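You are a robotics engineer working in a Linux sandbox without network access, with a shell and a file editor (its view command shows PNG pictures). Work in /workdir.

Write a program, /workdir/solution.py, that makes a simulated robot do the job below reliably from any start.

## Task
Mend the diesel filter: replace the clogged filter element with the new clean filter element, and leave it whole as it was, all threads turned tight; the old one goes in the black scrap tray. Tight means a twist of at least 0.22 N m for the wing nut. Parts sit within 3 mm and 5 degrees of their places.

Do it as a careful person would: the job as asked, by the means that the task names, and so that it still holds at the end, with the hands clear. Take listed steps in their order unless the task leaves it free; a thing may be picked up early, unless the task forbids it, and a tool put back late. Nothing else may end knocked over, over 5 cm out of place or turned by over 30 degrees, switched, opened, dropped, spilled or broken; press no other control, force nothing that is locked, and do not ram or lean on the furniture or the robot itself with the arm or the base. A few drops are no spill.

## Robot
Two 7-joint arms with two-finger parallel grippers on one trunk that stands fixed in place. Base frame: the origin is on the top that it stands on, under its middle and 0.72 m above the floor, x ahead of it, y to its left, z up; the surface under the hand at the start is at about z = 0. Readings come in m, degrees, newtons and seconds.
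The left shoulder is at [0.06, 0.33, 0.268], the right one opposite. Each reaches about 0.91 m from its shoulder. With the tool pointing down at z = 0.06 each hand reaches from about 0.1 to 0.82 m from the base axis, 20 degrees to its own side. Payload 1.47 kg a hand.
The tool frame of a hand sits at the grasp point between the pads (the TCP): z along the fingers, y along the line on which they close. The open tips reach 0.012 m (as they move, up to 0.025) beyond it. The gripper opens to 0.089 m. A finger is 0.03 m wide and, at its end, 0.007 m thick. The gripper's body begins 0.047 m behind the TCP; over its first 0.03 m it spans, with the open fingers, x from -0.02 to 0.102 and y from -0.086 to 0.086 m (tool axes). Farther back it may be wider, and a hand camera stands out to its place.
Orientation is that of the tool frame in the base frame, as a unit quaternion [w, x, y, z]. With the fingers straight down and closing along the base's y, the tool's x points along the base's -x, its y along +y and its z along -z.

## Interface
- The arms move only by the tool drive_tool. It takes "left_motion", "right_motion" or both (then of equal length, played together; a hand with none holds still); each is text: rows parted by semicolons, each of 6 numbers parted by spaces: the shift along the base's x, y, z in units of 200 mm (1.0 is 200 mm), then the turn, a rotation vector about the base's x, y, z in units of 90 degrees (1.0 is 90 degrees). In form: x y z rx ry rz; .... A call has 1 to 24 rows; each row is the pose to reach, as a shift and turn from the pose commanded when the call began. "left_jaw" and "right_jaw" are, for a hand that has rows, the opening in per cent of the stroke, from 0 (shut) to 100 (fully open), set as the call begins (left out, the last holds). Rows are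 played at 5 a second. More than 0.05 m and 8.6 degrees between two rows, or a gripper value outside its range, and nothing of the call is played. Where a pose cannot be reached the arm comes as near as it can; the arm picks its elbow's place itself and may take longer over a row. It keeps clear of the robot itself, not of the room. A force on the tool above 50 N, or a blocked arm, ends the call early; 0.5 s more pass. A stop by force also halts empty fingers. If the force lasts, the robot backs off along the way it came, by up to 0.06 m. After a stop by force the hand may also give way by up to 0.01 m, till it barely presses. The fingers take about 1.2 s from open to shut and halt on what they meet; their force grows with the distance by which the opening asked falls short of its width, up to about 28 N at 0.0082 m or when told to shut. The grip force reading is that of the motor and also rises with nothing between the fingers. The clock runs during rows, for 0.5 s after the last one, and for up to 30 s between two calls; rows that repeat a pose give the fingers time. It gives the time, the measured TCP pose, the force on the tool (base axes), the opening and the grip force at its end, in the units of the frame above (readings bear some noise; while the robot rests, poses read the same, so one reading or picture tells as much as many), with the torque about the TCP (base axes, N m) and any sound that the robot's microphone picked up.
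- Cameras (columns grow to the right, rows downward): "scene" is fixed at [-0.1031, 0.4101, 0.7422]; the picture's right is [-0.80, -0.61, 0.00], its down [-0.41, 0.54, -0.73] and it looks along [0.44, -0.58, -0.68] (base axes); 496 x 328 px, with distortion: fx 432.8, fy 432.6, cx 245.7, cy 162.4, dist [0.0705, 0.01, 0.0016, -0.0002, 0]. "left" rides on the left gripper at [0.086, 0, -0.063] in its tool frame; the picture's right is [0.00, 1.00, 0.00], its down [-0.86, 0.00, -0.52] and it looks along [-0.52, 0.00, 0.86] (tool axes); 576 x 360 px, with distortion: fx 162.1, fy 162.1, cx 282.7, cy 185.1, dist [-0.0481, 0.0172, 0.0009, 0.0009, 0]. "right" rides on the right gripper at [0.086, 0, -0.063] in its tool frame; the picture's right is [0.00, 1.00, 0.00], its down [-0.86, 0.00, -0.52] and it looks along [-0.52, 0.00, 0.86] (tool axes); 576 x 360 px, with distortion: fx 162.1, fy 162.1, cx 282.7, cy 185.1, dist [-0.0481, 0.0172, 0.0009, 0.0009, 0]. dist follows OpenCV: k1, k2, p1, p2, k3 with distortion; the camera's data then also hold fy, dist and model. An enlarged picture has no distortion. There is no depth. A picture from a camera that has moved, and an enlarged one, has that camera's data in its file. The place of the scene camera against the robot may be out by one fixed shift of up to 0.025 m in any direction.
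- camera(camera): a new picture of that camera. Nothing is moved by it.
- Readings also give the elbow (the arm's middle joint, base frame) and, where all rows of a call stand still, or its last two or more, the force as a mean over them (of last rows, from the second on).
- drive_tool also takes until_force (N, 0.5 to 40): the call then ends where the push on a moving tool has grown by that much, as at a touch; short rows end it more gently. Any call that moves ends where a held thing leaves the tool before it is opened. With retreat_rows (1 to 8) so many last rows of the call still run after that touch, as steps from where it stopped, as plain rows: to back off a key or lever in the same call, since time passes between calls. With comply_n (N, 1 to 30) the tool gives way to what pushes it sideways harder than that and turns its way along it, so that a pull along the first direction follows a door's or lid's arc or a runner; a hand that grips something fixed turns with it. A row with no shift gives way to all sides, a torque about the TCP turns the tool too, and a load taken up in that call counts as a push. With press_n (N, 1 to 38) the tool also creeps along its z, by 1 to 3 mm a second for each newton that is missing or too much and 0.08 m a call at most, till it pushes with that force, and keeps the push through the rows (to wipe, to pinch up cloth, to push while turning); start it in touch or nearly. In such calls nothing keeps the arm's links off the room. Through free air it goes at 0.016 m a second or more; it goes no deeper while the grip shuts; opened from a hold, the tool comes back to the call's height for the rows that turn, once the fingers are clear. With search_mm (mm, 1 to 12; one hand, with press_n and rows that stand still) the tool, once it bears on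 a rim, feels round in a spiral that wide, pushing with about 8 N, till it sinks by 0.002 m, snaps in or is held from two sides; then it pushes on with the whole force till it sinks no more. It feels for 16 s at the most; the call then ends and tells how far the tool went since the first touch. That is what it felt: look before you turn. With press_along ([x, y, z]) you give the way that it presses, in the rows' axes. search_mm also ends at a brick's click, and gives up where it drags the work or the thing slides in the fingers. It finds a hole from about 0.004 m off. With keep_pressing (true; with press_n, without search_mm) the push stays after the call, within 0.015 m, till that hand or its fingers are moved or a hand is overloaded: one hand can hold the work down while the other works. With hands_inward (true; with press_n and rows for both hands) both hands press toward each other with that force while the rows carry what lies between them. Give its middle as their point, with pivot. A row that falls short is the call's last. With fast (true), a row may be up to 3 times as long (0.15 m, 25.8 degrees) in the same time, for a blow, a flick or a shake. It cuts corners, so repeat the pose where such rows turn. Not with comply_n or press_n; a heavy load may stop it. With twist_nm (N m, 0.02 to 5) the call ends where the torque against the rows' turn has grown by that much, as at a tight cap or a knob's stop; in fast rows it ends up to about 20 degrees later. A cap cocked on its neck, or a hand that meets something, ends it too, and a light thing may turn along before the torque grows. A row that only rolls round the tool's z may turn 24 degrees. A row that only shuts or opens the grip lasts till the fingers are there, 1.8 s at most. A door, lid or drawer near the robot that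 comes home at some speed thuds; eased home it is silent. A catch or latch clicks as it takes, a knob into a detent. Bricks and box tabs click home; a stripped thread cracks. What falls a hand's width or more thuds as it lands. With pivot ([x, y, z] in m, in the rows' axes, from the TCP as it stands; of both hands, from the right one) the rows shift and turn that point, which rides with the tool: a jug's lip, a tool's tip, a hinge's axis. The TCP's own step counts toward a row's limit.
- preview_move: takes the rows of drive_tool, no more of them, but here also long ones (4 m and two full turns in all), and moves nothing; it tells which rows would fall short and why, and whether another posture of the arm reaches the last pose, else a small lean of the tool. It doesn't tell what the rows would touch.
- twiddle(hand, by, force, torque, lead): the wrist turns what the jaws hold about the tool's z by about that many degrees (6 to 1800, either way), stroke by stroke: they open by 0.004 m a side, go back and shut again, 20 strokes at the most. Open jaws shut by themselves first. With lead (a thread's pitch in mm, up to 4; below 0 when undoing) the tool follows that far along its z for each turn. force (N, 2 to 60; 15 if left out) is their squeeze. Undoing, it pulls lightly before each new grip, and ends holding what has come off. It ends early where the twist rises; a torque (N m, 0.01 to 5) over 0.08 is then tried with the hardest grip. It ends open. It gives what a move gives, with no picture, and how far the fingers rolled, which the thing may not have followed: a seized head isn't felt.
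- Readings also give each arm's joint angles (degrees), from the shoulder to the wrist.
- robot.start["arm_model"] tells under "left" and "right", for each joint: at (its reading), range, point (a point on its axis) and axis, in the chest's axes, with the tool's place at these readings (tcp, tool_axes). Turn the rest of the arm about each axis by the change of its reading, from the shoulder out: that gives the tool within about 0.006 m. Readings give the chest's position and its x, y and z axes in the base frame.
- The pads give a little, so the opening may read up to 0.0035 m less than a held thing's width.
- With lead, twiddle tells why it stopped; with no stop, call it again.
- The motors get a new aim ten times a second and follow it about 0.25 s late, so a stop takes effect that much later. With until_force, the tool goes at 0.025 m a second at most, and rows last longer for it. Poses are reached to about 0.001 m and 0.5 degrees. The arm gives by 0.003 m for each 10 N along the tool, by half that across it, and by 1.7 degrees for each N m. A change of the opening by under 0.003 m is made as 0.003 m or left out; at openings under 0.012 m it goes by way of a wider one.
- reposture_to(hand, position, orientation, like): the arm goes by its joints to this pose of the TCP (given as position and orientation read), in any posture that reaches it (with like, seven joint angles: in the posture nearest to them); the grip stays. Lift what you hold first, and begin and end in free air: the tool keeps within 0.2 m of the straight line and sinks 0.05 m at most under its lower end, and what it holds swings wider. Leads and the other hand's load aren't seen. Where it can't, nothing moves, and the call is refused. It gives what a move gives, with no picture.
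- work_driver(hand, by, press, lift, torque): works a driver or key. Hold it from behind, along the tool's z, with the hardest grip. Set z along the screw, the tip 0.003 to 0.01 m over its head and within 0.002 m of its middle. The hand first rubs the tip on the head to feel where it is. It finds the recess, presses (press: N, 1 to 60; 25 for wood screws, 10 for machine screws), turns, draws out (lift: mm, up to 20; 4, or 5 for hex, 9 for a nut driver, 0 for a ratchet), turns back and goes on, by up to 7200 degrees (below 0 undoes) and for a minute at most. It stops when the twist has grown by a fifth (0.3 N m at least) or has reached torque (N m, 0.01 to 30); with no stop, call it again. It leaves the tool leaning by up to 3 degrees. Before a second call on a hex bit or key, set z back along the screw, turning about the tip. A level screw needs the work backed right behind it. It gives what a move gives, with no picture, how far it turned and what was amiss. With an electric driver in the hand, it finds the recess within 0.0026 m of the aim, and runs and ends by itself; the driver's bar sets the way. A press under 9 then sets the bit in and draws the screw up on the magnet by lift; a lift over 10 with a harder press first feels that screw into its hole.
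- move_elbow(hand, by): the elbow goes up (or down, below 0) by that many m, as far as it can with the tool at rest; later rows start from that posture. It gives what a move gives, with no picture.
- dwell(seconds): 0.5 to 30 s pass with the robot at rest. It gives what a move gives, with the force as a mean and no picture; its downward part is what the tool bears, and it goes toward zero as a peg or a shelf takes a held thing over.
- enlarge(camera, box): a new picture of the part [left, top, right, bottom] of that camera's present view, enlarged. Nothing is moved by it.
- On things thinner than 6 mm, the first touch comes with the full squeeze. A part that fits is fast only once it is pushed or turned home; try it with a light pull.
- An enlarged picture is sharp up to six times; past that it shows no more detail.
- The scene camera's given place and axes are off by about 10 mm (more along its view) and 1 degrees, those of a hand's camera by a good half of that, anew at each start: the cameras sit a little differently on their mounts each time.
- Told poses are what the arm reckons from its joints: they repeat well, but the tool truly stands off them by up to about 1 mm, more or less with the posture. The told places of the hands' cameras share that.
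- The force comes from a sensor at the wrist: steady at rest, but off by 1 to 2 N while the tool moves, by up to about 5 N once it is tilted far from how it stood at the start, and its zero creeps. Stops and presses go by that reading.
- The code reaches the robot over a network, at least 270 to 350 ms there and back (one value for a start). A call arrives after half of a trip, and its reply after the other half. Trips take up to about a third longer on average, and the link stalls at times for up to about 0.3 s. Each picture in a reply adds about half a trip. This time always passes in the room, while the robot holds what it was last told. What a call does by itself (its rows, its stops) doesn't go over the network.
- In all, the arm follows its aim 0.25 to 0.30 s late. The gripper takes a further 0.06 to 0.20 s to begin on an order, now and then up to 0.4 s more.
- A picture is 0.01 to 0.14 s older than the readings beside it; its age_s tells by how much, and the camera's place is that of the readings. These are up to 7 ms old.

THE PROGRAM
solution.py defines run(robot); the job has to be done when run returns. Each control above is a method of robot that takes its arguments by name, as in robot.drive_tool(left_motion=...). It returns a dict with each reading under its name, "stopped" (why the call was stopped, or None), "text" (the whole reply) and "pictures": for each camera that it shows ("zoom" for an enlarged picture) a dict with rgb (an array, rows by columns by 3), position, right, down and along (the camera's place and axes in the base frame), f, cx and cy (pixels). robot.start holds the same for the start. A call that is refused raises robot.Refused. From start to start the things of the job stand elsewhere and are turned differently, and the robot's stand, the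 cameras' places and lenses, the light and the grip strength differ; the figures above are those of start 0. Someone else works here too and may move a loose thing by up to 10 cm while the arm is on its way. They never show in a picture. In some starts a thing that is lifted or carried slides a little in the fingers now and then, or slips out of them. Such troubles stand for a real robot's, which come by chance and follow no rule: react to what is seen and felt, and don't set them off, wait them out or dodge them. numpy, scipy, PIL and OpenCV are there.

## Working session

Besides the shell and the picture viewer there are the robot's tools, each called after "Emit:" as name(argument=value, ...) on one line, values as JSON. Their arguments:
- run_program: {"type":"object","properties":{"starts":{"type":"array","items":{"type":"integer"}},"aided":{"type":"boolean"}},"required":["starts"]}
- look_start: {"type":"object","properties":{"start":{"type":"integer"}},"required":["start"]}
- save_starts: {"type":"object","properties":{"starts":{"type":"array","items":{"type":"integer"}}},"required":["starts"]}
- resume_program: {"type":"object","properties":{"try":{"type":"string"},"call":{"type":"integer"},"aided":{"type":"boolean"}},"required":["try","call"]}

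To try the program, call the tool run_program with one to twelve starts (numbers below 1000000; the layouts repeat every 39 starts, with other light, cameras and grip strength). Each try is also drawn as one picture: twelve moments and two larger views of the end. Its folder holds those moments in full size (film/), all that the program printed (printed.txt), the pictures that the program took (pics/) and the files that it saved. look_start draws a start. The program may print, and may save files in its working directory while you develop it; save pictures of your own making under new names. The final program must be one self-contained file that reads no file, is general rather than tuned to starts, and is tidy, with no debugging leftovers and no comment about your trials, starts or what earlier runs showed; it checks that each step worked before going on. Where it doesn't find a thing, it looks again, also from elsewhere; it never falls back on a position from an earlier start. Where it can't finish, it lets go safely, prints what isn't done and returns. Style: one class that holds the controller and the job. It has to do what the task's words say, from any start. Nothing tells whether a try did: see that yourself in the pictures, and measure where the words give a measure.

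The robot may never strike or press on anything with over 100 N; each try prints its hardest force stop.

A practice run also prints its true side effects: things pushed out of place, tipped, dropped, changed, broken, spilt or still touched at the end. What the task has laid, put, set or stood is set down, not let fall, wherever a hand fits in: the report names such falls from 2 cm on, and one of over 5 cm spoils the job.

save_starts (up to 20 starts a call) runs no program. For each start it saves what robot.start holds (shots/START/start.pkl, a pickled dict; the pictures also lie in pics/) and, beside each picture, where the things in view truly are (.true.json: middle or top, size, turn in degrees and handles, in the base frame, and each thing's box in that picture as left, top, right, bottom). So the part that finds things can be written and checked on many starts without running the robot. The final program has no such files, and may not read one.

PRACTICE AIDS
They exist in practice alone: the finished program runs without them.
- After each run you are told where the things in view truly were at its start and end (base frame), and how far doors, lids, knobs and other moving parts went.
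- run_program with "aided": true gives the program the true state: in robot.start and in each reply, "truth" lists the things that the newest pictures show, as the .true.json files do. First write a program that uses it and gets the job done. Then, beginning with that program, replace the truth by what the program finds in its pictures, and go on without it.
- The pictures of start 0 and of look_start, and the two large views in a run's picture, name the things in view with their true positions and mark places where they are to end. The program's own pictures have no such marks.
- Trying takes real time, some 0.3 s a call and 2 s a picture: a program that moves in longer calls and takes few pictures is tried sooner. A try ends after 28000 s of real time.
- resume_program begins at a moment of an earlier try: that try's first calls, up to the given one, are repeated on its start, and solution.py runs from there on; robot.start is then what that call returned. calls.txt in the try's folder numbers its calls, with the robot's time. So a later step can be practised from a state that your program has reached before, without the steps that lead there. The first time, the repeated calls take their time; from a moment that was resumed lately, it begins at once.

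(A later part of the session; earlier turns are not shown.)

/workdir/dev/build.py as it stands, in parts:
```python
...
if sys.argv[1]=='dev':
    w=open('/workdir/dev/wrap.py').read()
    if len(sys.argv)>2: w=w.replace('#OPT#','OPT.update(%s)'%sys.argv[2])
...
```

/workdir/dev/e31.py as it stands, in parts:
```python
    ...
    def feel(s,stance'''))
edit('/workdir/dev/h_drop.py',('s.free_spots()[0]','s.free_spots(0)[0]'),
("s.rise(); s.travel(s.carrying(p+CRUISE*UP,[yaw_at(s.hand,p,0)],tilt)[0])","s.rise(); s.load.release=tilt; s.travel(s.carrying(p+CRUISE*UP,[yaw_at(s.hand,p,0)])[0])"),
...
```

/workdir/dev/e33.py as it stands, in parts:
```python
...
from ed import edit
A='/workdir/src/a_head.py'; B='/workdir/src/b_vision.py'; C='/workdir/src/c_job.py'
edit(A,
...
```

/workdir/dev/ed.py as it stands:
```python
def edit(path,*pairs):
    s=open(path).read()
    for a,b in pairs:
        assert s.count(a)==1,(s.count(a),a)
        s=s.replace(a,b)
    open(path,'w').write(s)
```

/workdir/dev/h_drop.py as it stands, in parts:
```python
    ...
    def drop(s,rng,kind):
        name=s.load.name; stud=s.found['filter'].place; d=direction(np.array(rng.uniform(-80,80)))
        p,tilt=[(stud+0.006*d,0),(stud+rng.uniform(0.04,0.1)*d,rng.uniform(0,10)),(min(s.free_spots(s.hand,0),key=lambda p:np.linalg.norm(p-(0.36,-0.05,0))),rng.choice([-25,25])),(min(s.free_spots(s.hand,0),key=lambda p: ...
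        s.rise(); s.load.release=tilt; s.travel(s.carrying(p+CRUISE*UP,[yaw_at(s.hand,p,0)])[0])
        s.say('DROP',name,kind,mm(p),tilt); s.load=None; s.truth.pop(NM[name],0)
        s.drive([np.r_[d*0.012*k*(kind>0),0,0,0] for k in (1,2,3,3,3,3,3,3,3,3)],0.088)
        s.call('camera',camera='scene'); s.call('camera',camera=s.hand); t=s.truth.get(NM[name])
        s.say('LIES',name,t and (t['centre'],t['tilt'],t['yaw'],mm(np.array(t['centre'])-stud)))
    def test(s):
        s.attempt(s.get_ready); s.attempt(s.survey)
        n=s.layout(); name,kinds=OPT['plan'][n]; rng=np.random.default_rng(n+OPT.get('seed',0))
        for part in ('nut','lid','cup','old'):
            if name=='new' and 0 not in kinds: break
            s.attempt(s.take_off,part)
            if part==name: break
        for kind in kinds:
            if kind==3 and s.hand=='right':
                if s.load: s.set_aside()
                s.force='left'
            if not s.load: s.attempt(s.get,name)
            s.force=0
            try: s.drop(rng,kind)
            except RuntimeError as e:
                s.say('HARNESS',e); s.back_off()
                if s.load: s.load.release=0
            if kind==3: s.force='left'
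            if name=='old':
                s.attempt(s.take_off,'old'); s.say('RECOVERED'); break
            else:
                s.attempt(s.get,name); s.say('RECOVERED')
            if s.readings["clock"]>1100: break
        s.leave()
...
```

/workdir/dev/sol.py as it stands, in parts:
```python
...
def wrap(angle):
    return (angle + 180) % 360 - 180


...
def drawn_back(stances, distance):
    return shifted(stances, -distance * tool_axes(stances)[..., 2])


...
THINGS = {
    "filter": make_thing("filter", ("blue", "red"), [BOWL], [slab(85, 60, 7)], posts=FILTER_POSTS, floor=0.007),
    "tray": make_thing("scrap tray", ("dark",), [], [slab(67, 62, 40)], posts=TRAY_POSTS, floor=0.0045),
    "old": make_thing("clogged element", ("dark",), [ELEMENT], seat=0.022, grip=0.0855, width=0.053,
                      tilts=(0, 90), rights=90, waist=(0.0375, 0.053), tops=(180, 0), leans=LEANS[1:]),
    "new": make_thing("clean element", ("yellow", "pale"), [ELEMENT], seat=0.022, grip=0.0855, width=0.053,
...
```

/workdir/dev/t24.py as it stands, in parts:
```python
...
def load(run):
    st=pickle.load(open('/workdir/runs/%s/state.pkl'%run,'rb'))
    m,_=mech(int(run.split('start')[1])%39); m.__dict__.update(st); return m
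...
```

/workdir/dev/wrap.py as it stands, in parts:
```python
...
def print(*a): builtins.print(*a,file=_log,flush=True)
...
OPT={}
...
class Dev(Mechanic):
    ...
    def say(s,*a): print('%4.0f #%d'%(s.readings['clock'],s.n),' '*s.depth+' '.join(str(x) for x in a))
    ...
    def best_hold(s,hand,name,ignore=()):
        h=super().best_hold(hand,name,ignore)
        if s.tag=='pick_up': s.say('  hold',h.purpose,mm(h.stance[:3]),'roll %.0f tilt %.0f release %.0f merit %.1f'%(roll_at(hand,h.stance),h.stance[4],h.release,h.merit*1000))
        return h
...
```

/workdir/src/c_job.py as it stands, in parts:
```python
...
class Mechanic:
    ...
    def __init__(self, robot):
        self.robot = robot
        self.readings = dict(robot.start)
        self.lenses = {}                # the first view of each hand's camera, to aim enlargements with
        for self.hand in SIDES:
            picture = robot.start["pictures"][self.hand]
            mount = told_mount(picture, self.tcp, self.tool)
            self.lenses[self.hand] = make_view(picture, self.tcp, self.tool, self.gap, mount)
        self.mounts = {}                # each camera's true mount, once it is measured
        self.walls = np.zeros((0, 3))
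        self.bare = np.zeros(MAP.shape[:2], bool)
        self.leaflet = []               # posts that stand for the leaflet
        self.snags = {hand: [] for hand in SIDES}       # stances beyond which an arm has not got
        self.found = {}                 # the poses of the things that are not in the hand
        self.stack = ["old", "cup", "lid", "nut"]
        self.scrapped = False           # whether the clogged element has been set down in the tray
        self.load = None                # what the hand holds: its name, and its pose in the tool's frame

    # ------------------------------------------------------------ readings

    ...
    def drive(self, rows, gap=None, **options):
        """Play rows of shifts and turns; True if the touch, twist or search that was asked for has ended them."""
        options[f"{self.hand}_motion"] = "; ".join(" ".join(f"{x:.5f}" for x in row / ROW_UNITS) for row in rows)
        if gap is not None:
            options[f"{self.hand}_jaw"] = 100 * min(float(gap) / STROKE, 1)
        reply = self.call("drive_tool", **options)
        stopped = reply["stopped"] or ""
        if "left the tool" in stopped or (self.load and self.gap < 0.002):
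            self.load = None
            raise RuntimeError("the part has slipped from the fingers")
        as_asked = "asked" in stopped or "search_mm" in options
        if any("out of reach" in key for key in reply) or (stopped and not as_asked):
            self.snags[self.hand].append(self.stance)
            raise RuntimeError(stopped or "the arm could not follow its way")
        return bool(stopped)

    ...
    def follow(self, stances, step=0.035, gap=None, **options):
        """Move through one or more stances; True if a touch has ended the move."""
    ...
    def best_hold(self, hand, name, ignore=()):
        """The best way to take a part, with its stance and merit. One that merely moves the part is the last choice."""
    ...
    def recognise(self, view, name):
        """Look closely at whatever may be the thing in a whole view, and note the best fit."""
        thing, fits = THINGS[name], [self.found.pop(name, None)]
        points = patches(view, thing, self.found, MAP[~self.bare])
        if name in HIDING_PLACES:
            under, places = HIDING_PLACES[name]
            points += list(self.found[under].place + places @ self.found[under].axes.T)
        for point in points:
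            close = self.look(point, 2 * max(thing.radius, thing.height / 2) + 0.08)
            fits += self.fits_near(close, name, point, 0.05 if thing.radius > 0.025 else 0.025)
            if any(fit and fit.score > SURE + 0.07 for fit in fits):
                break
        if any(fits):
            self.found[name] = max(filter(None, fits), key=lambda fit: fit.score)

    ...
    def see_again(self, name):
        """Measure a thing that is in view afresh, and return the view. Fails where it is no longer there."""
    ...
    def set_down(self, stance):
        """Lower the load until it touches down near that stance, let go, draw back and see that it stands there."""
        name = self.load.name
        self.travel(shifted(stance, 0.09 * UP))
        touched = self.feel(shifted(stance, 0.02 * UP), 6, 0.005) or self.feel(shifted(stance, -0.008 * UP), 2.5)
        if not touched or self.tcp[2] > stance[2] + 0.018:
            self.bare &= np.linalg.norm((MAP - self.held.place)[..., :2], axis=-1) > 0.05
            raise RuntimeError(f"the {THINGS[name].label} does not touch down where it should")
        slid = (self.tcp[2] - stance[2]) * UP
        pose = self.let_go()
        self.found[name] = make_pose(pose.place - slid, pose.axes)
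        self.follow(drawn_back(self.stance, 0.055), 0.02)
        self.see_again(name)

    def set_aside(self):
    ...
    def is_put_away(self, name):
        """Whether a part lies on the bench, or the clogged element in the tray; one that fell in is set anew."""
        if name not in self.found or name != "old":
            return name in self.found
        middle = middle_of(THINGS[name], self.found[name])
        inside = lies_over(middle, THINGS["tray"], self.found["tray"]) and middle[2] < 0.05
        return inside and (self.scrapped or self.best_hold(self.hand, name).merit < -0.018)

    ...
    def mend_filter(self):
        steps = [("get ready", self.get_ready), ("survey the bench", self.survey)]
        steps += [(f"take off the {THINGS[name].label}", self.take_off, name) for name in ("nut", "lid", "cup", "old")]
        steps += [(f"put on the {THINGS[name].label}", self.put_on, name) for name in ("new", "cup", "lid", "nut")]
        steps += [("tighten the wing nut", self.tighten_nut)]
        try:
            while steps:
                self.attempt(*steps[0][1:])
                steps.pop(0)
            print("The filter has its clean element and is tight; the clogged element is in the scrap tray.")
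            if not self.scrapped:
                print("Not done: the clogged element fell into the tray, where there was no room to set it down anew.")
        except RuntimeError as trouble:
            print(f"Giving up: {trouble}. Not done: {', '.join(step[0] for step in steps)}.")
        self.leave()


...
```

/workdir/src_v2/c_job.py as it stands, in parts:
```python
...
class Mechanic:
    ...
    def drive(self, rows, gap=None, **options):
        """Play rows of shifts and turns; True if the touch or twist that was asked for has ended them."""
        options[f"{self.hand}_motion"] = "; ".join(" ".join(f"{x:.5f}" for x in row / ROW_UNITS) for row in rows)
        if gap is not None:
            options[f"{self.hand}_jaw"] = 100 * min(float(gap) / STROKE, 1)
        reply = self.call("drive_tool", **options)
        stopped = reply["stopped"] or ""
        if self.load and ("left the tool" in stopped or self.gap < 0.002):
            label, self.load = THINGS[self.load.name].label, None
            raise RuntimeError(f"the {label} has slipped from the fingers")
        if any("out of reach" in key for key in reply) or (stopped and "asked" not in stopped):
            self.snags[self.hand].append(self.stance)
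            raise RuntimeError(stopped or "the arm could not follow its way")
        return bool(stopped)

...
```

```bash
cd /workdir; printf 'def run(robot):\n    robot.dwell(seconds=0.5)\n' > solution.py; for r in 022_start29 026_start30 032_start109 036_start127 042_start160 020_start14; do echo == $r; tail -1 runs/$r/calls.txt; grep -E "take_off old|put_on new|old ok|RECOVERED|Giving|slipped" runs/$r/log.txt | cut -c1-130 | head -12; done
```

```text
== 022_start29
423 701.8 s enlarge
 372 #190 take_off old
 380 #194     fit[35] old ok s=0.61 c=0.95 [221.5 56.1 21.1] y72 t0 err=[0.5 -0.9 -1.4] tilt=0
 390 #199     fit[36] old ok s=0.52 c=0.91 [221.7 56.7 22.0] y72 t0 err=[0.7 -0.3 -0.5] tilt=0
 416 #212      fit[38] old ok s=0.60 c=1.00 [240.2 -181.8 4.0] y-0 t0 err=[0.2 -0.8 -0.5] tilt=0
 423 #217     fit[39] old ok s=0.66 c=1.00 [240.2 -181.6 4.0] y0 t0 err=[0.1 -0.6 -0.5] tilt=0
 431 #221     fit[40] old ok s=0.59 c=0.95 [240.2 -181.6 4.0] y-0 t0 err=[0.2 -0.7 -0.5] tilt=0
 445 #229 take_off old
 496 #268 take_off old
 550 #308 take_off old
 602 #347 take_off old
 654 #386 take_off old
    s.attempt(s.take_off,'old'); s.say('RECOVERED'); s.pick_up('old')
== 026_start30
277 534.5 s drive_tool
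 388 #205 take_off old
 396 #208     fit[36] old ok s=0.62 c=0.95 [206.2 12.1 21.8] y116 t0 err=[0.2 1.1 -0.7] tilt=0
 408 #215     fit[37] old ok s=0.50 c=0.81 [205.8 10.9 22.0] y116 t0 err=[-0.2 -0.1 -0.5] tilt=0
 431 #226      fit[39] old ok s=0.73 c=1.00 [276.9 -256.6 4.5] y-0 t0 err=[0.9 0.4 -0.0] tilt=0
 437 #230      fit[40] old ok s=0.70 c=1.00 [276.8 -256.3 4.5] y0 t0 err=[0.8 0.7 -0.0] tilt=0
 444 #234      fit[41] old ok s=0.71 c=0.86 [276.8 -256.2 4.5] y-0 t0 err=[0.8 0.8 0.0] tilt=0
 462 #242 take_off old
 478 #251     fit[44] old ok s=0.68 c=0.96 [351.2 -48.0 0.0] y2 t0 err=[-0.8 1.0 -0.5] tilt=0
 491 #256      fit[45] old ok s=0.78 c=0.97 [351.4 -48.0 0.0] y1 t0 err=[-0.6 1.0 -0.5] tilt=0
 499 #260      fit[46] old ok s=0.76 c=0.86 [351.7 -47.5 0.0] y1 t0 err=[-0.3 0.5 -0.5] tilt=0
 528 #274      fit[48] old ok s=0.74 c=1.00 [276.8 -255.3 4.5] y1 t0 err=[0.8 0.7 -0.0] tilt=0
 528 #274 RECOVERED
== 032_start109
511 987.2 s drive_tool
 365 #187 take_off old
 373 #190     fit[36] old ok s=0.66 c=0.96 [191.7 -72.2 21.8] y134 t0 err=[-0.3 -0.2 -0.7] tilt=0
 385 #197     fit[37] old ok s=0.49 c=0.91 [191.5 -72.1 22.0] y134 t0 err=[-0.5 -0.1 -0.5] tilt=0
 390 #199   FAIL lift_from_stud the part has slipped from the fingers p=[191.1 -72.7 224.5] yaw=-120 roll=3 tilt=0 F=[0.  0.2 0.1]
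Trying again: the part has slipped from the fingers.
 393 #201 take_off old
 395 #203    fit[38] old ok s=0.37 c=0.93 [191.7 -72.2 21.8] y134 t0 err=[-1.3 0.8 -0.7] tilt=0
 395 #204     fit[39] old ok s=0.37 c=0.94 [191.8 -72.5 20.5] y134 t0 err=[-1.2 0.5 -2.0] tilt=0
 405 #209     fit[40] old ok s=0.51 c=0.91 [192.0 -72.0 22.0] y134 t0 err=[0.0 -0.0 -0.5] tilt=0
 430 #221      fit[42] old ok s=0.70 c=0.98 [287.0 -308.2 4.5] y-0 t0 err=[-0.0 -0.2 -0.0] tilt=0
 430 #221 put_on new
 451 #231   FAIL slip_on_stud the part has slipped from the fingers p=[110.4 128.3 267.4] yaw=-110 roll=14 tilt=1 F=[0.1 0.3 0.6] 
== 036_start127
565 1152.0 s drive_tool
 305 #160    FAIL set_down the part has slipped from the fingers p=[350.1 70.2 125.2] yaw=-96 roll=-30 tilt=-0 F=[0.2 0.6 0.4] Tz=
Trying again: the part has slipped from the fingers.
 396 #203 take_off old
 404 #207     fit[35] old ok s=0.65 c=0.95 [178.3 -41.0 22.0] y98 t0 err=[0.3 -0.0 -0.5] tilt=0
 412 #211     fit[36] old ok s=0.49 c=0.82 [178.2 -41.2 22.0] y98 t0 err=[0.2 -0.2 -0.5] tilt=0
 417 #213   FAIL lift_from_stud the part has slipped from the fingers p=[178.6 -40.3 237.3] yaw=-110 roll=-2 tilt=0 F=[0.2 0.2 0.3
Trying again: the part has slipped from the fingers.
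 420 #215 take_off old
 422 #217    fit[37] old ok s=0.58 c=0.96 [178.3 -41.0 19.3] y98 t0 err=[-0.7 -2.0 -3.2] tilt=0
 422 #218     fit[38] old ok s=0.58 c=0.96 [178.5 -41.0 19.6] y98 t0 err=[-0.5 -2.0 -2.9] tilt=0
 434 #225     fit[39] old ok s=0.52 c=0.82 [178.9 -39.7 22.0] y98 t0 err=[-0.1 -0.7 -0.5] tilt=0
 457 #236      fit[41] old ok s=0.67 c=1.00 [245.7 -212.2 4.5] y-0 t0 err=[-0.3 -0.2 -0.0] tilt=0
== 042_start160
495 960.8 s drive_tool
 390 #203 take_off old
 401 #208     fit[35] old ok s=0.63 c=0.95 [162.5 14.9 22.1] y74 t0 err=[0.5 0.9 -0.4] tilt=0
 413 #215     fit[36] old ok s=0.51 c=0.92 [162.2 15.0 22.0] y74 t0 err=[0.2 1.0 -0.5] tilt=0
 418 #217   FAIL lift_from_stud the part has slipped from the fingers p=[162.1 14.2 228.5] yaw=-120 roll=13 tilt=0 F=[ 0.3  0.2 -0
Trying again: the part has slipped from the fingers.
 423 #220 take_off old
 425 #222    fit[37] old ok s=0.58 c=0.94 [162.5 14.9 24.0] y74 t0 err=[1.5 1.9 1.5] tilt=0
 425 #223     fit[38] old ok s=0.59 c=0.94 [162.4 14.9 23.9] y74 t0 err=[1.4 1.9 1.4] tilt=0
 438 #230     fit[39] old ok s=0.48 c=0.92 [162.5 13.7 22.0] y74 t0 err=[0.5 0.7 -0.5] tilt=0
 462 #242      fit[41] old ok s=0.68 c=1.00 [370.8 -240.6 4.5] y0 t0 err=[0.8 0.4 -0.0] tilt=0
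 462 #242 put_on new
== 020_start14
537 1043.1 s drive_tool
 386 #198 take_off old
 443 #230     fit[41] old ok s=0.67 c=0.98 [277.4 112.0 22.2] y33 t0 err=[0.4 -0.0 -0.3] tilt=0
 451 #234     fit[42] old ok s=0.50 c=0.95 [277.8 111.9 22.0] y33 t0 err=[-0.2 -0.1 -0.5] tilt=0
 456 #236   FAIL lift_from_stud the clogged element has slipped from the fingers p=[277.7 111.6 196.8] yaw=-230 roll=5 tilt=0 F=[ 
Trying again: the clogged element has slipped from the fingers.
 460 #238 take_off old
 463 #241    fit[43] old ok s=0.36 c=0.97 [277.4 112.0 20.9] y33 t0 err=[-0.6 -1.0 -1.6] tilt=0
 466 #244     fit[44] old ok s=0.39 c=0.97 [277.5 111.9 21.4] y31 t0 err=[-0.5 -1.1 -1.1] tilt=0
 474 #248     fit[45] old ok s=0.49 c=0.95 [277.6 111.8 22.0] y31 t0 err=[0.6 -0.2 -0.5] tilt=0
 499 #261      fit[47] old ok s=0.71 c=1.00 [142.9 -124.8 4.0] y-0 t0 err=[-0.1 -0.8 -0.5] tilt=0
 499 #261 put_on new
```

Emit:
resume_program(try="026_start30", call=277)

```text
start 30: the program ran to its end; ended at 536 s after 1 calls; force stops 0; side effects: none; picture: runs/052_start30/film.png
truly, at the start (base frame, m): filter bowl middle [0.206, 0.011, 0.076], turned -63.0 degrees; clean filter element middle [0.045, 0.125, 0.038], turned -1.0 degrees; filter lid middle [0.206, 0.011, 0.091], turned -63.0 degrees; wing nut middle [0.206, 0.011, 0.147], turned -63.0 degrees; scrap top [0.254, -0.271, 0.004], turned -99.0 degrees; leaflet middle [0.513, -0.068, 0.133], turned -75.0 degrees; black scrap tray middle [0.254, -0.271, 0.02], turned -99.0 degrees
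truly, at the end (base frame, m): filter bowl middle [0.206, 0.011, 0.076], turned -63.0 degrees; clean filter element middle [0.045, 0.125, 0.038], turned -1.0 degrees; brass clamp cup middle [0.29, -0.46, 0.008], turned -164.0 degrees; filter lid middle [0.41, -0.391, 0.045], turned -155.0 degrees; wing nut middle [0.241, 0.211, 0.012], turned -98.0 degrees; clogged filter element middle [0.276, -0.256, 0.042], turned 112.0 degrees; scrap top [0.254, -0.271, 0.004], turned -99.0 degrees; black scrap tray middle [0.254, -0.271, 0.02], turned -99.0 degrees; leaflet middle [0.513, -0.068, 0.133], turned -75.0 degrees
```

Emit:
resume_program(try="042_start160", call=250)

```text
start 160: the program ran to its end; ended at 480 s after 1 calls; force stops 0; side effects: none; picture: runs/053_start160/film.png
truly, at the start (base frame, m): filter bowl middle [0.162, 0.014, 0.076], turned -106.0 degrees; clean filter element middle [0.347, 0.088, 0.038], turned -55.0 degrees; filter lid middle [0.162, 0.014, 0.091], turned -106.0 degrees; wing nut middle [0.162, 0.014, 0.147], turned -106.0 degrees; scrap top [0.369, -0.241, 0.004], turned -99.0 degrees; black scrap tray middle [0.369, -0.241, 0.02], turned -99.0 degrees; leaflet middle [0.63, 0.038, 0.133], turned -106.0 degrees
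truly, at the end (base frame, m): filter bowl middle [0.162, 0.014, 0.076], turned -106.0 degrees; clean filter element middle [0.347, 0.088, 0.038], turned -55.0 degrees; brass clamp cup middle [0.319, -0.43, 0.008], turned 170.0 degrees; filter lid middle [0.359, -0.04, 0.045], turned -126.0 degrees; wing nut middle [0.219, 0.21, 0.012], turned -91.0 degrees; clogged filter element middle [0.37, -0.241, 0.042], turned -149.0 degrees; scrap top [0.369, -0.241, 0.004], turned -99.0 degrees; leaflet middle [0.63, 0.038, 0.133], turned -106.0 degrees; black scrap tray middle [0.369, -0.241, 0.02], turned -99.0 degrees
```

```bash
cd /workdir; for r in 025_start29 024_start29 022_start36; do echo == $r; tail -1 runs/$r/calls.txt; awk '/DROP old/{o=1} o' runs/$r/log.txt | grep -E "DROP|LIES|old ok|RECOVERED|Giving|set_in_tray|TOUCH" | cut -c1-150 | head -24; done
```

```text
== 025_start29
262 494.4 s drive_tool
 433 #226 DROP old 1 [272.3 39.0 0.0] 8.98127825864456
 436 #229 LIES old ([0.35, -0.003, 0.027], 90, -113.0, '[129.0 -59.1 27.0]')
 447 #236     fit[46] old ok s=0.52 c=0.91 [384.2 -17.8 27.0] y-114 t90 err=[-0.0 0.6 0.0] tilt=90
 458 #245      fit[53] old ok s=0.71 c=0.96 [315.0 12.4 27.2] y67 t90 err=[-0.5 0.5 0.2] tilt=90
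 458 #245      fit[53] old ok s=0.65 c=0.97 [383.9 -17.0 27.0] y-113 t90 err=[-0.6 0.6 0.0] tilt=90
 468 #249  set_in_tray
 484 #256      feel 2.5 to z 30.9 TOUCH p=[240.2 -181.0 54.6] yaw=-135 roll=-5 tilt=-0 F=[-0.4 -0.9  1.2] Tz=-0.05 gap=53.6 j3=-4
 487 #259      fit[55] old ok s=0.55 c=0.99 [220.1 -213.0 31.5] y134 t90 err=[0.2 -0.1 0.5] tilt=90
 487 #259      fit[55] old ok s=0.53 c=0.99 [219.8 -213.4 31.3] y134 t90 err=[-0.1 -0.4 0.0] tilt=90
 487 #259 RECOVERED
END real 610 cpu 24 elbow-wall 0.174 right set_in_tray 251 elbow-dev 0.067 right pick_up 213
== 024_start29
323 607.5 s drive_tool
 472 #253 DROP old 0 [223.3 50.2 0.0] 0
 476 #256 LIES old ([0.36, -0.076, 0.026], 90, -166.0, '[138.6 -131.9 26.0]')
 486 #263     fit[46] old ok s=0.62 c=0.95 [370.7 -112.6 27.0] y-166 t90 err=[1.4 -0.2 1.0] tilt=90
 525 #280       feel 2.5 to z 19.1 TOUCH p=[382.0 -299.4 26.9] yaw=-164 roll=-10 tilt=-0 F=[0.2 0.  0.5] Tz=-0.02 gap=17.6 j3=-6
 554 #297     fit[54] old ok s=0.60 c=0.95 [327.0 -51.6 27.0] y14 t90 err=[0.3 -1.0 1.0] tilt=90
 562 #300      fit[55] old ok s=0.69 c=0.94 [326.6 -51.0 27.0] y14 t90 err=[-0.1 -0.3 1.0] tilt=90
 576 #307  set_in_tray
 594 #314      feel 2.5 to z 30.4 TOUCH p=[238.2 -193.9 38.2] yaw=-150 roll=7 tilt=-2 F=[ 0.  -0.2  0.6] Tz=-0.02 gap=52.0 j3=2
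 597 #317      fit[57] old ok s=0.50 c=0.99 [210.4 -217.7 31.5] y120 t90 err=[-0.2 0.2 0.5] tilt=90
 597 #317 RECOVERED
 603 #321    fit[58] old ok s=0.53 c=0.98 [210.5 -217.5 31.5] y120 t90 err=[-0.1 0.4 0.5] tilt=90
 608 #323    feel 3 to z 38.8 TOUCH p=[243.9 -198.3 56.7] yaw=-150 roll=5 tilt=-2 F=[-0.2 -0.6  1. ] Tz=-0.03 gap=78.4 j3=2
    s.attempt(s.take_off,'old'); s.say('RECOVERED'); s.pick_up('old'); s.scrapped=False
END real 689 cpu 31 elbow-wall 0.186 right set_in_tray 309 elbow-dev 0.08 right pick_up 238
== 022_start36
460 819.0 s enlarge
 476 #239 DROP old 2 [420.0 40.0 0.0] 25
 479 #242 LIES old ([0.381, 0.024, 0.038], 0, 40.0, '[121.9 107.7 38.0]')
 489 #249     fit[42] old ok s=0.77 c=0.97 [380.6 24.1 0.0] y-3 t0 err=[-0.4 0.1 -0.5] tilt=0
 498 #252     fit[43] old ok s=0.74 c=0.97 [380.0 23.4 0.0] y-0 t0 err=[-1.0 -0.6 -0.5] tilt=0
 506 #256     fit[44] old ok s=0.60 c=0.90 [380.2 23.6 -0.0] y-0 t0 err=[-0.8 -0.4 -0.5] tilt=0
 508 #257  set_in_tray
 525 #264      feel 2.5 to z 81.6 TOUCH p=[369.4 -272.5 89.7] yaw=-165 roll=-5 tilt=-0 F=[-0.1 -0.2  0.7] Tz=0.00 gap=53.1 j3=-5
 529 #267      fit[46] old ok s=0.74 c=1.00 [369.6 -272.0 4.2] y0 t0 err=[-0.5 0.0 -0.3] tilt=0
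 529 #267 RECOVERED
 535 #271    fit[47] old ok s=0.73 c=1.00 [370.3 -272.4 4.4] y0 t1 err=[-0.1 -0.3 -0.1] tilt=0
 547 #278    fit[48] old ok s=0.68 c=0.92 [369.8 -272.5 4.4] y-0 t1 err=[-0.6 0.6 -0.1] tilt=0
 558 #283 DROP old 1 [320.7 -49.2 0.0] 5.35426553082305
 561 #286 LIES old ([0.395, 0.015, 0.027], 90, 167.0, '[135.9 98.7 27.0]')
 571 #293     fit[51] old ok s=0.67 c=0.91 [404.6 51.6 27.0] y-103 t90 err=[0.8 0.1 0.0] tilt=90
 580 #296     fit[52] old ok s=0.66 c=0.95 [404.0 51.6 27.0] y-103 t90 err=[0.4 0.1 0.0] tilt=90
 593 #302  set_in_tray
 611 #309      feel 2.5 to z 30.9 TOUCH p=[386.5 -268.7 38.7] yaw=-165 roll=-4 tilt=-0 F=[ 0.1 -0.2  1. ] Tz=0.01 gap=53.1 j3=-2
 698 #374     fit[94] old ok s=0.35 c=0.32 [355.8 -100.7 27.0] y-166 t90 err=[-67.6 160.6 -4.0] tilt=90
    s.attempt(s.take_off,'old'); s.say('RECOVERED'); s.pick_up('old')
```

Emit:
resume_program(try="025_start29", call=262)

```text
start 29: the program ran to its end; ended at 496 s after 1 calls; force stops 0; side effects: none; picture: runs/054_start29/film.png
truly, at the start (base frame, m): filter bowl middle [0.221, 0.056, 0.076], turned -108.0 degrees; clean filter element middle [0.406, 0.138, 0.038], turned 87.0 degrees; filter lid middle [0.221, 0.056, 0.091], turned -108.0 degrees; wing nut middle [0.221, 0.056, 0.147], turned -108.0 degrees; scrap top [0.206, -0.189, 0.004], turned -117.0 degrees; leaflet middle [0.692, -0.115, 0.133], turned -89.0 degrees
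truly, at the end (base frame, m): filter bowl middle [0.221, 0.056, 0.076], turned -108.0 degrees; clean filter element middle [0.406, 0.138, 0.038], turned 87.0 degrees; brass clamp cup middle [0.421, -0.179, 0.008], turned -145.0 degrees; filter lid middle [0.481, 0.03, 0.045], turned -128.0 degrees; wing nut middle [0.39, -0.059, 0.012], turned -130.0 degrees; clogged filter element middle [0.247, -0.187, 0.031], turned -46.0 degrees; scrap top [0.215, -0.194, 0.004], turned -119.0 degrees; black scrap tray middle [0.215, -0.194, 0.02], turned -119.0 degrees
```

```bash
cd /workdir; python3 - <<'E'
import sys; sys.path.insert(0,'dev')
from ed import edit
edit('src/c_job.py',
('''            if not self.scrapped:
                print("Not done: the clogged element fell into the tray, where there was no room to set it down anew.")
''','''            if self.fell_in:
                print("Not done as asked: the clogged element fell into the tray before it could be set down there.")
'''),
('''        self.scrapped = False           # whether the clogged element has been set down in the tray
''','''        self.scrapped = False           # whether the clogged element has been set down in the tray
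        self.fell_in = False            # whether it was found there before that
'''),
('''        return inside and (self.scrapped or''','''        self.fell_in |= inside and not self.scrapped
        return inside and (self.scrapped or'''),
('''            self.load = None
            raise RuntimeError("the part has slipped from the fingers")
''','''            label, self.load = THINGS[self.load.name].label if self.load else "part", None
            raise RuntimeError(f"the {label} has slipped from the fingers")
'''),
('''        self.follow(drawn_back(self.stance, 0.055), 0.02)
        self.see_again(name)
''','''        self.follow(drawn_back(self.stance, 0.055), 0.02)
        self.see_again(name)
'''))
s=open('dev/h_drop.py').read()
s=s.replace("rng.choice([-25,25]))][kind]","rng.choice([-25,25])),(s.found['tray'].place+np.r_[rng.uniform(-0.02,0.02,2),0],rng.choice([-25,25,15]))][kind]")
s=s.replace("s.drive([np.r_[d*0.012*k*(kind>0)","s.drive([np.r_[d*0.012*k*(0<kind<4)")
s=s.replace("name,kinds=OPT['plan'][n]","name,kinds=OPT['plan']")
open('dev/h_drop2.py','w').write(s)
edit('dev/wrap.py',("s.say('  hold',h.purpose,","s.say('  hold',h.purpose,'w%.0f'%(h.width*1000),"))
E
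grep -n "scrapped" -B3 -A3 src/c_job.py | sed -n 1,60p; python3 dev/build.py dev "dict(main='test',jpg=1,plan=('new',[4,1,4]))" dev/h_drop2.py
```

```text
18-        self.snags = {hand: [] for hand in SIDES}       # stances beyond which an arm has not got
19-        self.found = {}                 # the poses of the things that are not in the hand
20-        self.stack = ["old", "cup", "lid", "nut"]
21:        self.scrapped = False           # whether the clogged element has been set down in the tray
22-        self.fell_in = False            # whether it was found there before that
23-        self.load = None                # what the hand holds: its name, and its pose in the tool's frame
24-
--
623-                self.hover(stance)
624-                self.see_again("tray")
625-        self.set_down(stance)
626:        self.scrapped = True
627-
628-    def is_put_away(self, name):
629-        """Whether a part lies on the bench, or the clogged element in the tray; one that fell in is set anew."""
--
631-            return name in self.found
632-        middle = middle_of(THINGS[name], self.found[name])
633-        inside = lies_over(middle, THINGS["tray"], self.found["tray"]) and middle[2] < 0.05
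634:        self.fell_in |= inside and not self.scrapped
635:        return inside and (self.scrapped or self.best_hold(self.hand, name).merit < -0.018)
636-
637-    def lower_till_it_rests(self, stance):
638-        """Feel down toward a stance, and go on past mere rubbing for as long as the load still sinks."""
```

```bash
cd /workdir; python3 - <<'E'
import sys; sys.path.insert(0,'dev')
from ed import edit
edit('src/c_job.py',
('''        self.scrapped = False           # whether the clogged element has been set down in the tray
        self.fell_in = False            # whether it was found there before that
''','''        self.fallen = set()             # the parts that have slipped from the fingers and not been taken up again
        self.fell_in_tray = False       # whether the clogged element has ever landed in the tray that way
'''),
('''            if self.fell_in:
''','''            if self.fell_in_tray:
'''),
('''        self.set_down(stance)
        self.scrapped = True
''','''        self.set_down(stance)
'''),
('''        self.fell_in |= inside and not self.scrapped
        return inside and (self.scrapped or self.best_hold(self.hand, name).merit < -0.018)
''','''        if inside and name in self.fallen:
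            self.fell_in_tray = True
            return self.best_hold(self.hand, name).merit < -0.018
        return inside
'''),
('''        if "left the tool" in stopped or (self.load and self.gap < 0.002):
            label, self.load = THINGS[self.load.name].label if self.load else "part", None
            raise RuntimeError(f"the {label} has slipped from the fingers")
''','''        if self.load and ("left the tool" in stopped or self.gap < 0.002):
            name, self.load = self.load.name, None
            self.fallen.add(name)
            raise RuntimeError(f"the {THINGS[name].label} has slipped from the fingers")
'''),
('''        self.found.pop(name, None)
        if name in self.stack:
''','''        self.found.pop(name, None)
        self.fallen.discard(name)
        if name in self.stack:
'''))
E
grep -n "def drive" -A22 src/c_job.py; grep -h "left the tool" runs/*/log.txt | sed -E 's/^ *[0-9]+ #[0-9]+ +//; s/row [0-9]+/row N/' | sort | uniq -c | sort -rn | head; grep -h -A1 "left the tool" runs/04[2-4]*/log.txt runs/03*/log.txt | grep FAIL | awk '{print $4}' | sort | uniq -c
```

```text
69:    def drive(self, rows, gap=None, **options):
70-        """Play rows of shifts and turns; True if the touch, twist or search that was asked for has ended them."""
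71-        options[f"{self.hand}_motion"] = "; ".join(" ".join(f"{x:.5f}" for x in row / ROW_UNITS) for row in rows)
72-        if gap is not None:
73-            options[f"{self.hand}_jaw"] = 100 * min(float(gap) / STROKE, 1)
74-        reply = self.call("drive_tool", **options)
75-        stopped = reply["stopped"] or ""
76-        if self.load and ("left the tool" in stopped or self.gap < 0.002):
77-            name, self.load = self.load.name, None
78-            self.fallen.add(name)
79-            raise RuntimeError(f"the {THINGS[name].label} has slipped from the fingers")
80-        as_asked = "asked" in stopped or "search_mm" in options
81-        if any("out of reach" in key for key in reply) or (stopped and not as_asked):
82-            self.snags[self.hand].append(self.stance)
83-            raise RuntimeError(stopped or "the arm could not follow its way")
84-        return bool(stopped)
85-
86-    def set_jaws(self, gap, **options):
87-        self.drive(np.zeros((2, 6)), gap, **options)
88-
89-    def follow(self, stances, step=0.035, gap=None, **options):
90-        """Move through one or more stances; True if a touch has ended the move."""
91-        stances = spaced(np.vstack([self.stance, stances]), step)
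     62 STOP stopped in row N (right hand): the held thing left the tool; the commanded pose is now the measured one
     14 STOP stopped in row N (left hand): the held thing left the tool; the commanded pose is now the measured one
      1 Trying again: stopped in row N (left hand): the held thing left the tool; the commanded pose is now the measured one.
      1 STOP stopped (right hand): the held thing left the tool; the commanded pose is now the measured one
      1 LOST     t=188 p=[329.8 -40.2 114.4] y=127.0 F=[0.4 0.5 -0.1] Tz=0.0 gap=0.0 j=[26. 98.] stopped in row N (right hand): the held thing left the tool; the commanded pose is now the measured one
      1 FAIL pick_up stopped in row N (left hand): the held thing left the tool; the commanded pose is now the measured one p=[301.0 -117.2 28.6] yaw=-161 roll=-81 tilt=-15 F=[-0.1 -0.4  0.2] Tz=-0.02 gap=16.8 j3=5
      1   STOP 188.4 stopped in row N (right hand): the held thing left the tool; the commanded pose is now the measured one
      1   STOP 174.1 stopped in row N (right hand): the held thing left the tool; the commanded pose is now the measured one
      1 back_off
      4 lift_from_stud
      8 pick_up
     12 set_down
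     15 slip_on_stud
```

```bash
cd /workdir; python3 - <<'E'
import sys; sys.path.insert(0,'dev')
from ed import edit
edit('src/c_job.py',
('''label} has slipped from the fingers")
''','''label} has slipped from the fingers")
        if "left the tool" in stopped:
            raise RuntimeError("the fingers have lost their hold")
'''))
E
grep -n scrapped src/*.py dev/wrap.py dev/h_drop2.py; python3 dev/build.py dev "dict(main='test',jpg=1,plan=('new',[4,1,4]))" dev/h_drop2.py
```

```text
(no output)
```

Emit:
run_program(starts=[0,2,4,5,7,8,14,19,25,30,33,36], aided=true)

```text
start 0: the program ran to its end; ended at 608 s after 287 calls; force stops 0; side effects: ff element was dropped, not set down; picture: runs/055_start0/film.png
truly, at the start (base frame, m): filter bowl middle [0.197, 0.002, 0.076], turned -107.0 degrees; clean filter element middle [0.344, 0.205, 0.038], turned 158.0 degrees; filter lid middle [0.197, 0.002, 0.091], turned -107.0 degrees; wing nut middle [0.197, 0.002, 0.147], turned -107.0 degrees; scrap top [0.273, -0.27, 0.004], turned -109.0 degrees; leaflet middle [0.632, -0.092, 0.133], turned -88.0 degrees; black scrap tray middle [0.273, -0.27, 0.02], turned -109.0 degrees
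truly, at the end (base frame, m): filter bowl middle [0.197, 0.002, 0.076], turned -107.0 degrees; clean filter element middle [0.276, 0.182, 0.038], turned -158.0 degrees; filter lid middle [0.197, 0.002, 0.091], turned -107.0 degrees; wing nut middle [0.197, 0.002, 0.147], turned -107.0 degrees; scrap top [0.356, 0.027, 0.008], turned 45.0 degrees; black scrap tray middle [0.357, 0.027, 0.024], turned 45.0 degrees

start 2: the program ran to its end; ended at 486 s after 245 calls; force stops 0; side effects: none; picture: runs/055_start2/film.png
truly, at the start (base frame, m): filter bowl middle [0.135, -0.161, 0.076], turned -150.0 degrees; clean filter element middle [0.088, 0.077, 0.038], turned -137.0 degrees; filter lid middle [0.135, -0.161, 0.091], turned -150.0 degrees; wing nut middle [0.135, -0.161, 0.147], turned -150.0 degrees; scrap top [0.258, -0.456, 0.004], turned -94.0 degrees; black scrap tray middle [0.258, -0.456, 0.02], turned -94.0 degrees; leaflet middle [0.512, -0.275, 0.133], turned -104.0 degrees
truly, at the end (base frame, m):

start 4: the program ran to its end; ended at 299 s after 161 calls; force stops 0; side effects: ff element was dropped, not set down; picture: runs/055_start4/film.png
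truly, at the start (base frame, m): filter bowl middle [0.162, 0.014, 0.076], turned -106.0 degrees; clean filter element middle [0.347, 0.088, 0.038], turned -55.0 degrees; filter lid middle [0.162, 0.014, 0.091], turned -106.0 degrees; wing nut middle [0.162, 0.014, 0.147], turned -106.0 degrees; scrap top [0.369, -0.241, 0.004], turned -99.0 degrees; black scrap tray middle [0.369, -0.241, 0.02], turned -99.0 degrees; leaflet middle [0.63, 0.038, 0.133], turned -106.0 degrees
truly, at the end (base frame, m): filter bowl middle [0.162, 0.014, 0.076], turned -106.0 degrees; clean filter element middle [0.361, 0.061, 0.038], turned -51.0 degrees; filter lid middle [0.162, 0.014, 0.091], turned -106.0 degrees; wing nut middle [0.162, 0.014, 0.147], turned -106.0 degrees; scrap top [0.364, -0.242, 0.004], turned -99.0 degrees; leaflet middle [0.63, 0.038, 0.133], turned -106.0 degrees; black scrap tray middle [0.364, -0.242, 0.02], turned -99.0 degrees

start 5: the program ran to its end; ended at 422 s after 219 calls; force stops 0; side effects: ff element was dropped, not set down; picture: runs/055_start5/film.png
truly, at the start (base frame, m): filter bowl middle [0.196, -0.139, 0.076], turned -92.0 degrees; clean filter element middle [0.215, 0.03, 0.038], turned -29.0 degrees; filter lid middle [0.196, -0.139, 0.091], turned -92.0 degrees; wing nut middle [0.196, -0.139, 0.147], turned -92.0 degrees; scrap top [0.319, -0.341, 0.004], turned -60.0 degrees; leaflet middle [0.586, -0.134, 0.133], turned -76.0 degrees; black scrap tray middle [0.319, -0.341, 0.02], turned -60.0 degrees
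truly, at the end (base frame, m): filter bowl middle [0.196, -0.139, 0.076], turned -92.0 degrees; clean filter element middle [0.149, 0.06, 0.038], turned 93.0 degrees; filter lid middle [0.196, -0.139, 0.091], turned -92.0 degrees; wing nut middle [0.196, -0.139, 0.147], turned -92.0 degrees; scrap top [0.318, -0.345, 0.004], turned -57.0 degrees

start 7: the program ran to its end; ended at 413 s after 205 calls; force stops 0; side effects: none; picture: runs/055_start7/film.png
truly, at the start (base frame, m): filter bowl middle [0.236, -0.167, 0.076], turned -5.0 degrees; clean filter element middle [0.196, 0.006, 0.038], turned 75.0 degrees; filter lid middle [0.236, -0.167, 0.091], turned -5.0 degrees; wing nut middle [0.236, -0.167, 0.147], turned -5.0 degrees; scrap top [0.325, -0.495, 0.004], turned -119.0 degrees; leaflet middle [0.583, -0.311, 0.133], turned -106.0 degrees; black scrap tray middle [0.325, -0.495, 0.02], turned -119.0 degrees
truly, at the end (base frame, m):

start 8: the program ran to its end; ended at 297 s after 152 calls; force stops 0; side effects: none; picture: runs/055_start8/film.png
truly, at the start (base frame, m): filter bowl middle [0.195, 0.075, 0.076], turned -64.0 degrees; clean filter element middle [0.37, 0.116, 0.038], turned 147.0 degrees; filter lid middle [0.195, 0.075, 0.091], turned -64.0 degrees; wing nut middle [0.195, 0.075, 0.147], turned -64.0 degrees; scrap top [0.222, -0.18, 0.004], turned -60.0 degrees; leaflet middle [0.588, 0.024, 0.133], turned -109.0 degrees; black scrap tray middle [0.222, -0.18, 0.02], turned -60.0 degrees
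truly, at the end (base frame, m): filter bowl middle [0.195, 0.075, 0.076], turned -64.0 degrees; clean filter element middle [0.4, 0.07, 0.038], turned 6.0 degrees; filter lid middle [0.195, 0.075, 0.091], turned -64.0 degrees; wing nut middle [0.195, 0.075, 0.147], turned -64.0 degrees; scrap top [0.222, -0.18, 0.004], turned -60.0 degrees; leaflet middle [0.588, 0.024, 0.133], turned -109.0 degrees; black scrap tray middle [0.222, -0.18, 0.02], turned -60.0 degrees

start 14: the program ran to its end; ended at 464 s after 230 calls; force stops 0; side effects: none; picture: runs/055_start14/film.png
truly, at the start (base frame, m): filter bowl middle [0.277, 0.112, 0.076], turned -146.0 degrees; clean filter element middle [0.187, 0.334, 0.038], turned -49.0 degrees; filter lid middle [0.277, 0.112, 0.091], turned -146.0 degrees; wing nut middle [0.277, 0.112, 0.147], turned -146.0 degrees; scrap top [0.124, -0.154, 0.004], turned -71.0 degrees; leaflet middle [0.551, -0.018, 0.133], turned -77.0 degrees
truly, at the end (base frame, m): filter bowl middle [0.277, 0.112, 0.076], turned -146.0 degrees; clean filter element middle [0.371, -0.069, 0.038], turned 37.0 degrees; filter lid middle [0.277, 0.112, 0.091], turned -146.0 degrees; wing nut middle [0.277, 0.112, 0.147], turned -146.0 degrees; scrap top [0.124, -0.154, 0.004], turned -71.0 degrees; leaflet middle [0.551, -0.018, 0.133], turned -77.0 degrees; black scrap tray middle [0.124, -0.154, 0.02], turned -71.0 degrees

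start 19: the program ran to its end; ended at 309 s after 168 calls; force stops 0; side effects: none; picture: runs/055_start19/film.png
truly, at the start (base frame, m): filter bowl middle [0.252, -0.278, 0.076], turned -44.0 degrees; clean filter element middle [0.269, -0.06, 0.038], turned -133.0 degrees; filter lid middle [0.252, -0.278, 0.091], turned -44.0 degrees; wing nut middle [0.252, -0.278, 0.147], turned -44.0 degrees; scrap top [0.448, -0.471, 0.004], turned -53.0 degrees; black scrap tray middle [0.448, -0.471, 0.02], turned -53.0 degrees; leaflet middle [0.563, -0.041, 0.133], turned -65.0 degrees
truly, at the end (base frame, m):

start 25: the program ran to its end; ended at 275 s after 157 calls; force stops 0; side effects: ff element was dropped, not set down; picture: runs/055_start25/film.png
truly, at the start (base frame, m): filter bowl middle [0.224, -0.175, 0.076], turned -45.0 degrees; clean filter element middle [0.147, 0.006, 0.038], turned 156.0 degrees; filter lid middle [0.224, -0.175, 0.091], turned -45.0 degrees; wing nut middle [0.224, -0.175, 0.147], turned -45.0 degrees; scrap top [0.235, -0.391, 0.004], turned -109.0 degrees; black scrap tray middle [0.235, -0.391, 0.02], turned -109.0 degrees
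truly, at the end (base frame, m): filter bowl middle [0.224, -0.175, 0.076], turned -45.0 degrees; clean filter element middle [0.42, -0.23, 0.038], turned 63.0 degrees; filter lid middle [0.224, -0.175, 0.091], turned -45.0 degrees; wing nut middle [0.224, -0.175, 0.147], turned -45.0 degrees; scrap top [0.239, -0.393, 0.004], turned -108.0 degrees; leaflet middle [0.656, -0.101, 0.133], turned -92.0 degrees; black scrap tray middle [0.239, -0.393, 0.02], turned -108.0 degrees

start 30: the program ran to its end; ended at 472 s after 228 calls; force stops 0; side effects: ff element was dropped, not set down; picture: runs/055_start30/film.png
truly, at the start (base frame, m): filter bowl middle [0.206, 0.011, 0.076], turned -63.0 degrees; clean filter element middle [0.045, 0.125, 0.038], turned -1.0 degrees; filter lid middle [0.206, 0.011, 0.091], turned -63.0 degrees; wing nut middle [0.206, 0.011, 0.147], turned -63.0 degrees; scrap top [0.254, -0.271, 0.004], turned -99.0 degrees; leaflet middle [0.513, -0.068, 0.133], turned -75.0 degrees; black scrap tray middle [0.254, -0.271, 0.02], turned -99.0 degrees
truly, at the end (base frame, m): filter bowl middle [0.206, 0.011, 0.076], turned -63.0 degrees; clean filter element middle [0.272, 0.191, 0.038], turned 13.0 degrees; filter lid middle [0.206, 0.011, 0.091], turned -63.0 degrees; wing nut middle [0.206, 0.011, 0.147], turned -63.0 degrees; scrap top [0.251, -0.274, 0.004], turned -99.0 degrees; leaflet middle [0.513, -0.068, 0.133], turned -75.0 degrees

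start 33: the program ran to its end; ended at 326 s after 159 calls; force stops 0; side effects: pressed on wall w with the arm or base; picture: runs/055_start33/film.png
truly, at the start (base frame, m): filter bowl middle [0.187, 0.046, 0.076], turned -85.0 degrees; clean filter element middle [0.202, 0.232, 0.038], turned 149.0 degrees; filter lid middle [0.187, 0.046, 0.091], turned -85.0 degrees; wing nut middle [0.187, 0.046, 0.147], turned -85.0 degrees; scrap top [0.196, -0.168, 0.004], turned -50.0 degrees; leaflet middle [0.51, -0.089, 0.133], turned -84.0 degrees; black scrap tray middle [0.196, -0.168, 0.02], turned -50.0 degrees
truly, at the end (base frame, m): filter bowl middle [0.187, 0.046, 0.076], turned -85.0 degrees; clean filter element middle [0.33, -0.31, 0.038], turned -97.0 degrees; filter lid middle [0.187, 0.046, 0.091], turned -85.0 degrees; wing nut middle [0.187, 0.046, 0.147], turned -85.0 degrees; scrap top [0.196, -0.168, 0.004], turned -50.0 degrees; leaflet middle [0.51, -0.089, 0.133], turned -84.0 degrees; black scrap tray middle [0.196, -0.168, 0.02], turned -50.0 degrees

start 36: the program ran to its end; ended at 456 s after 216 calls; force stops 0; side effects: ff element was dropped, not set down; picture: runs/055_start36/film.png
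truly, at the start (base frame, m): filter bowl middle [0.26, -0.084, 0.076], turned 14.0 degrees; clean filter element middle [0.171, 0.045, 0.038], turned 155.0 degrees; filter lid middle [0.26, -0.084, 0.091], turned 14.0 degrees; wing nut middle [0.26, -0.084, 0.147], turned 14.0 degrees; scrap top [0.369, -0.273, 0.004], turned -74.0 degrees; leaflet middle [0.563, 0.142, 0.133], turned -45.0 degrees; black scrap tray middle [0.369, -0.273, 0.02], turned -74.0 degrees
truly, at the end (base frame, m):
```

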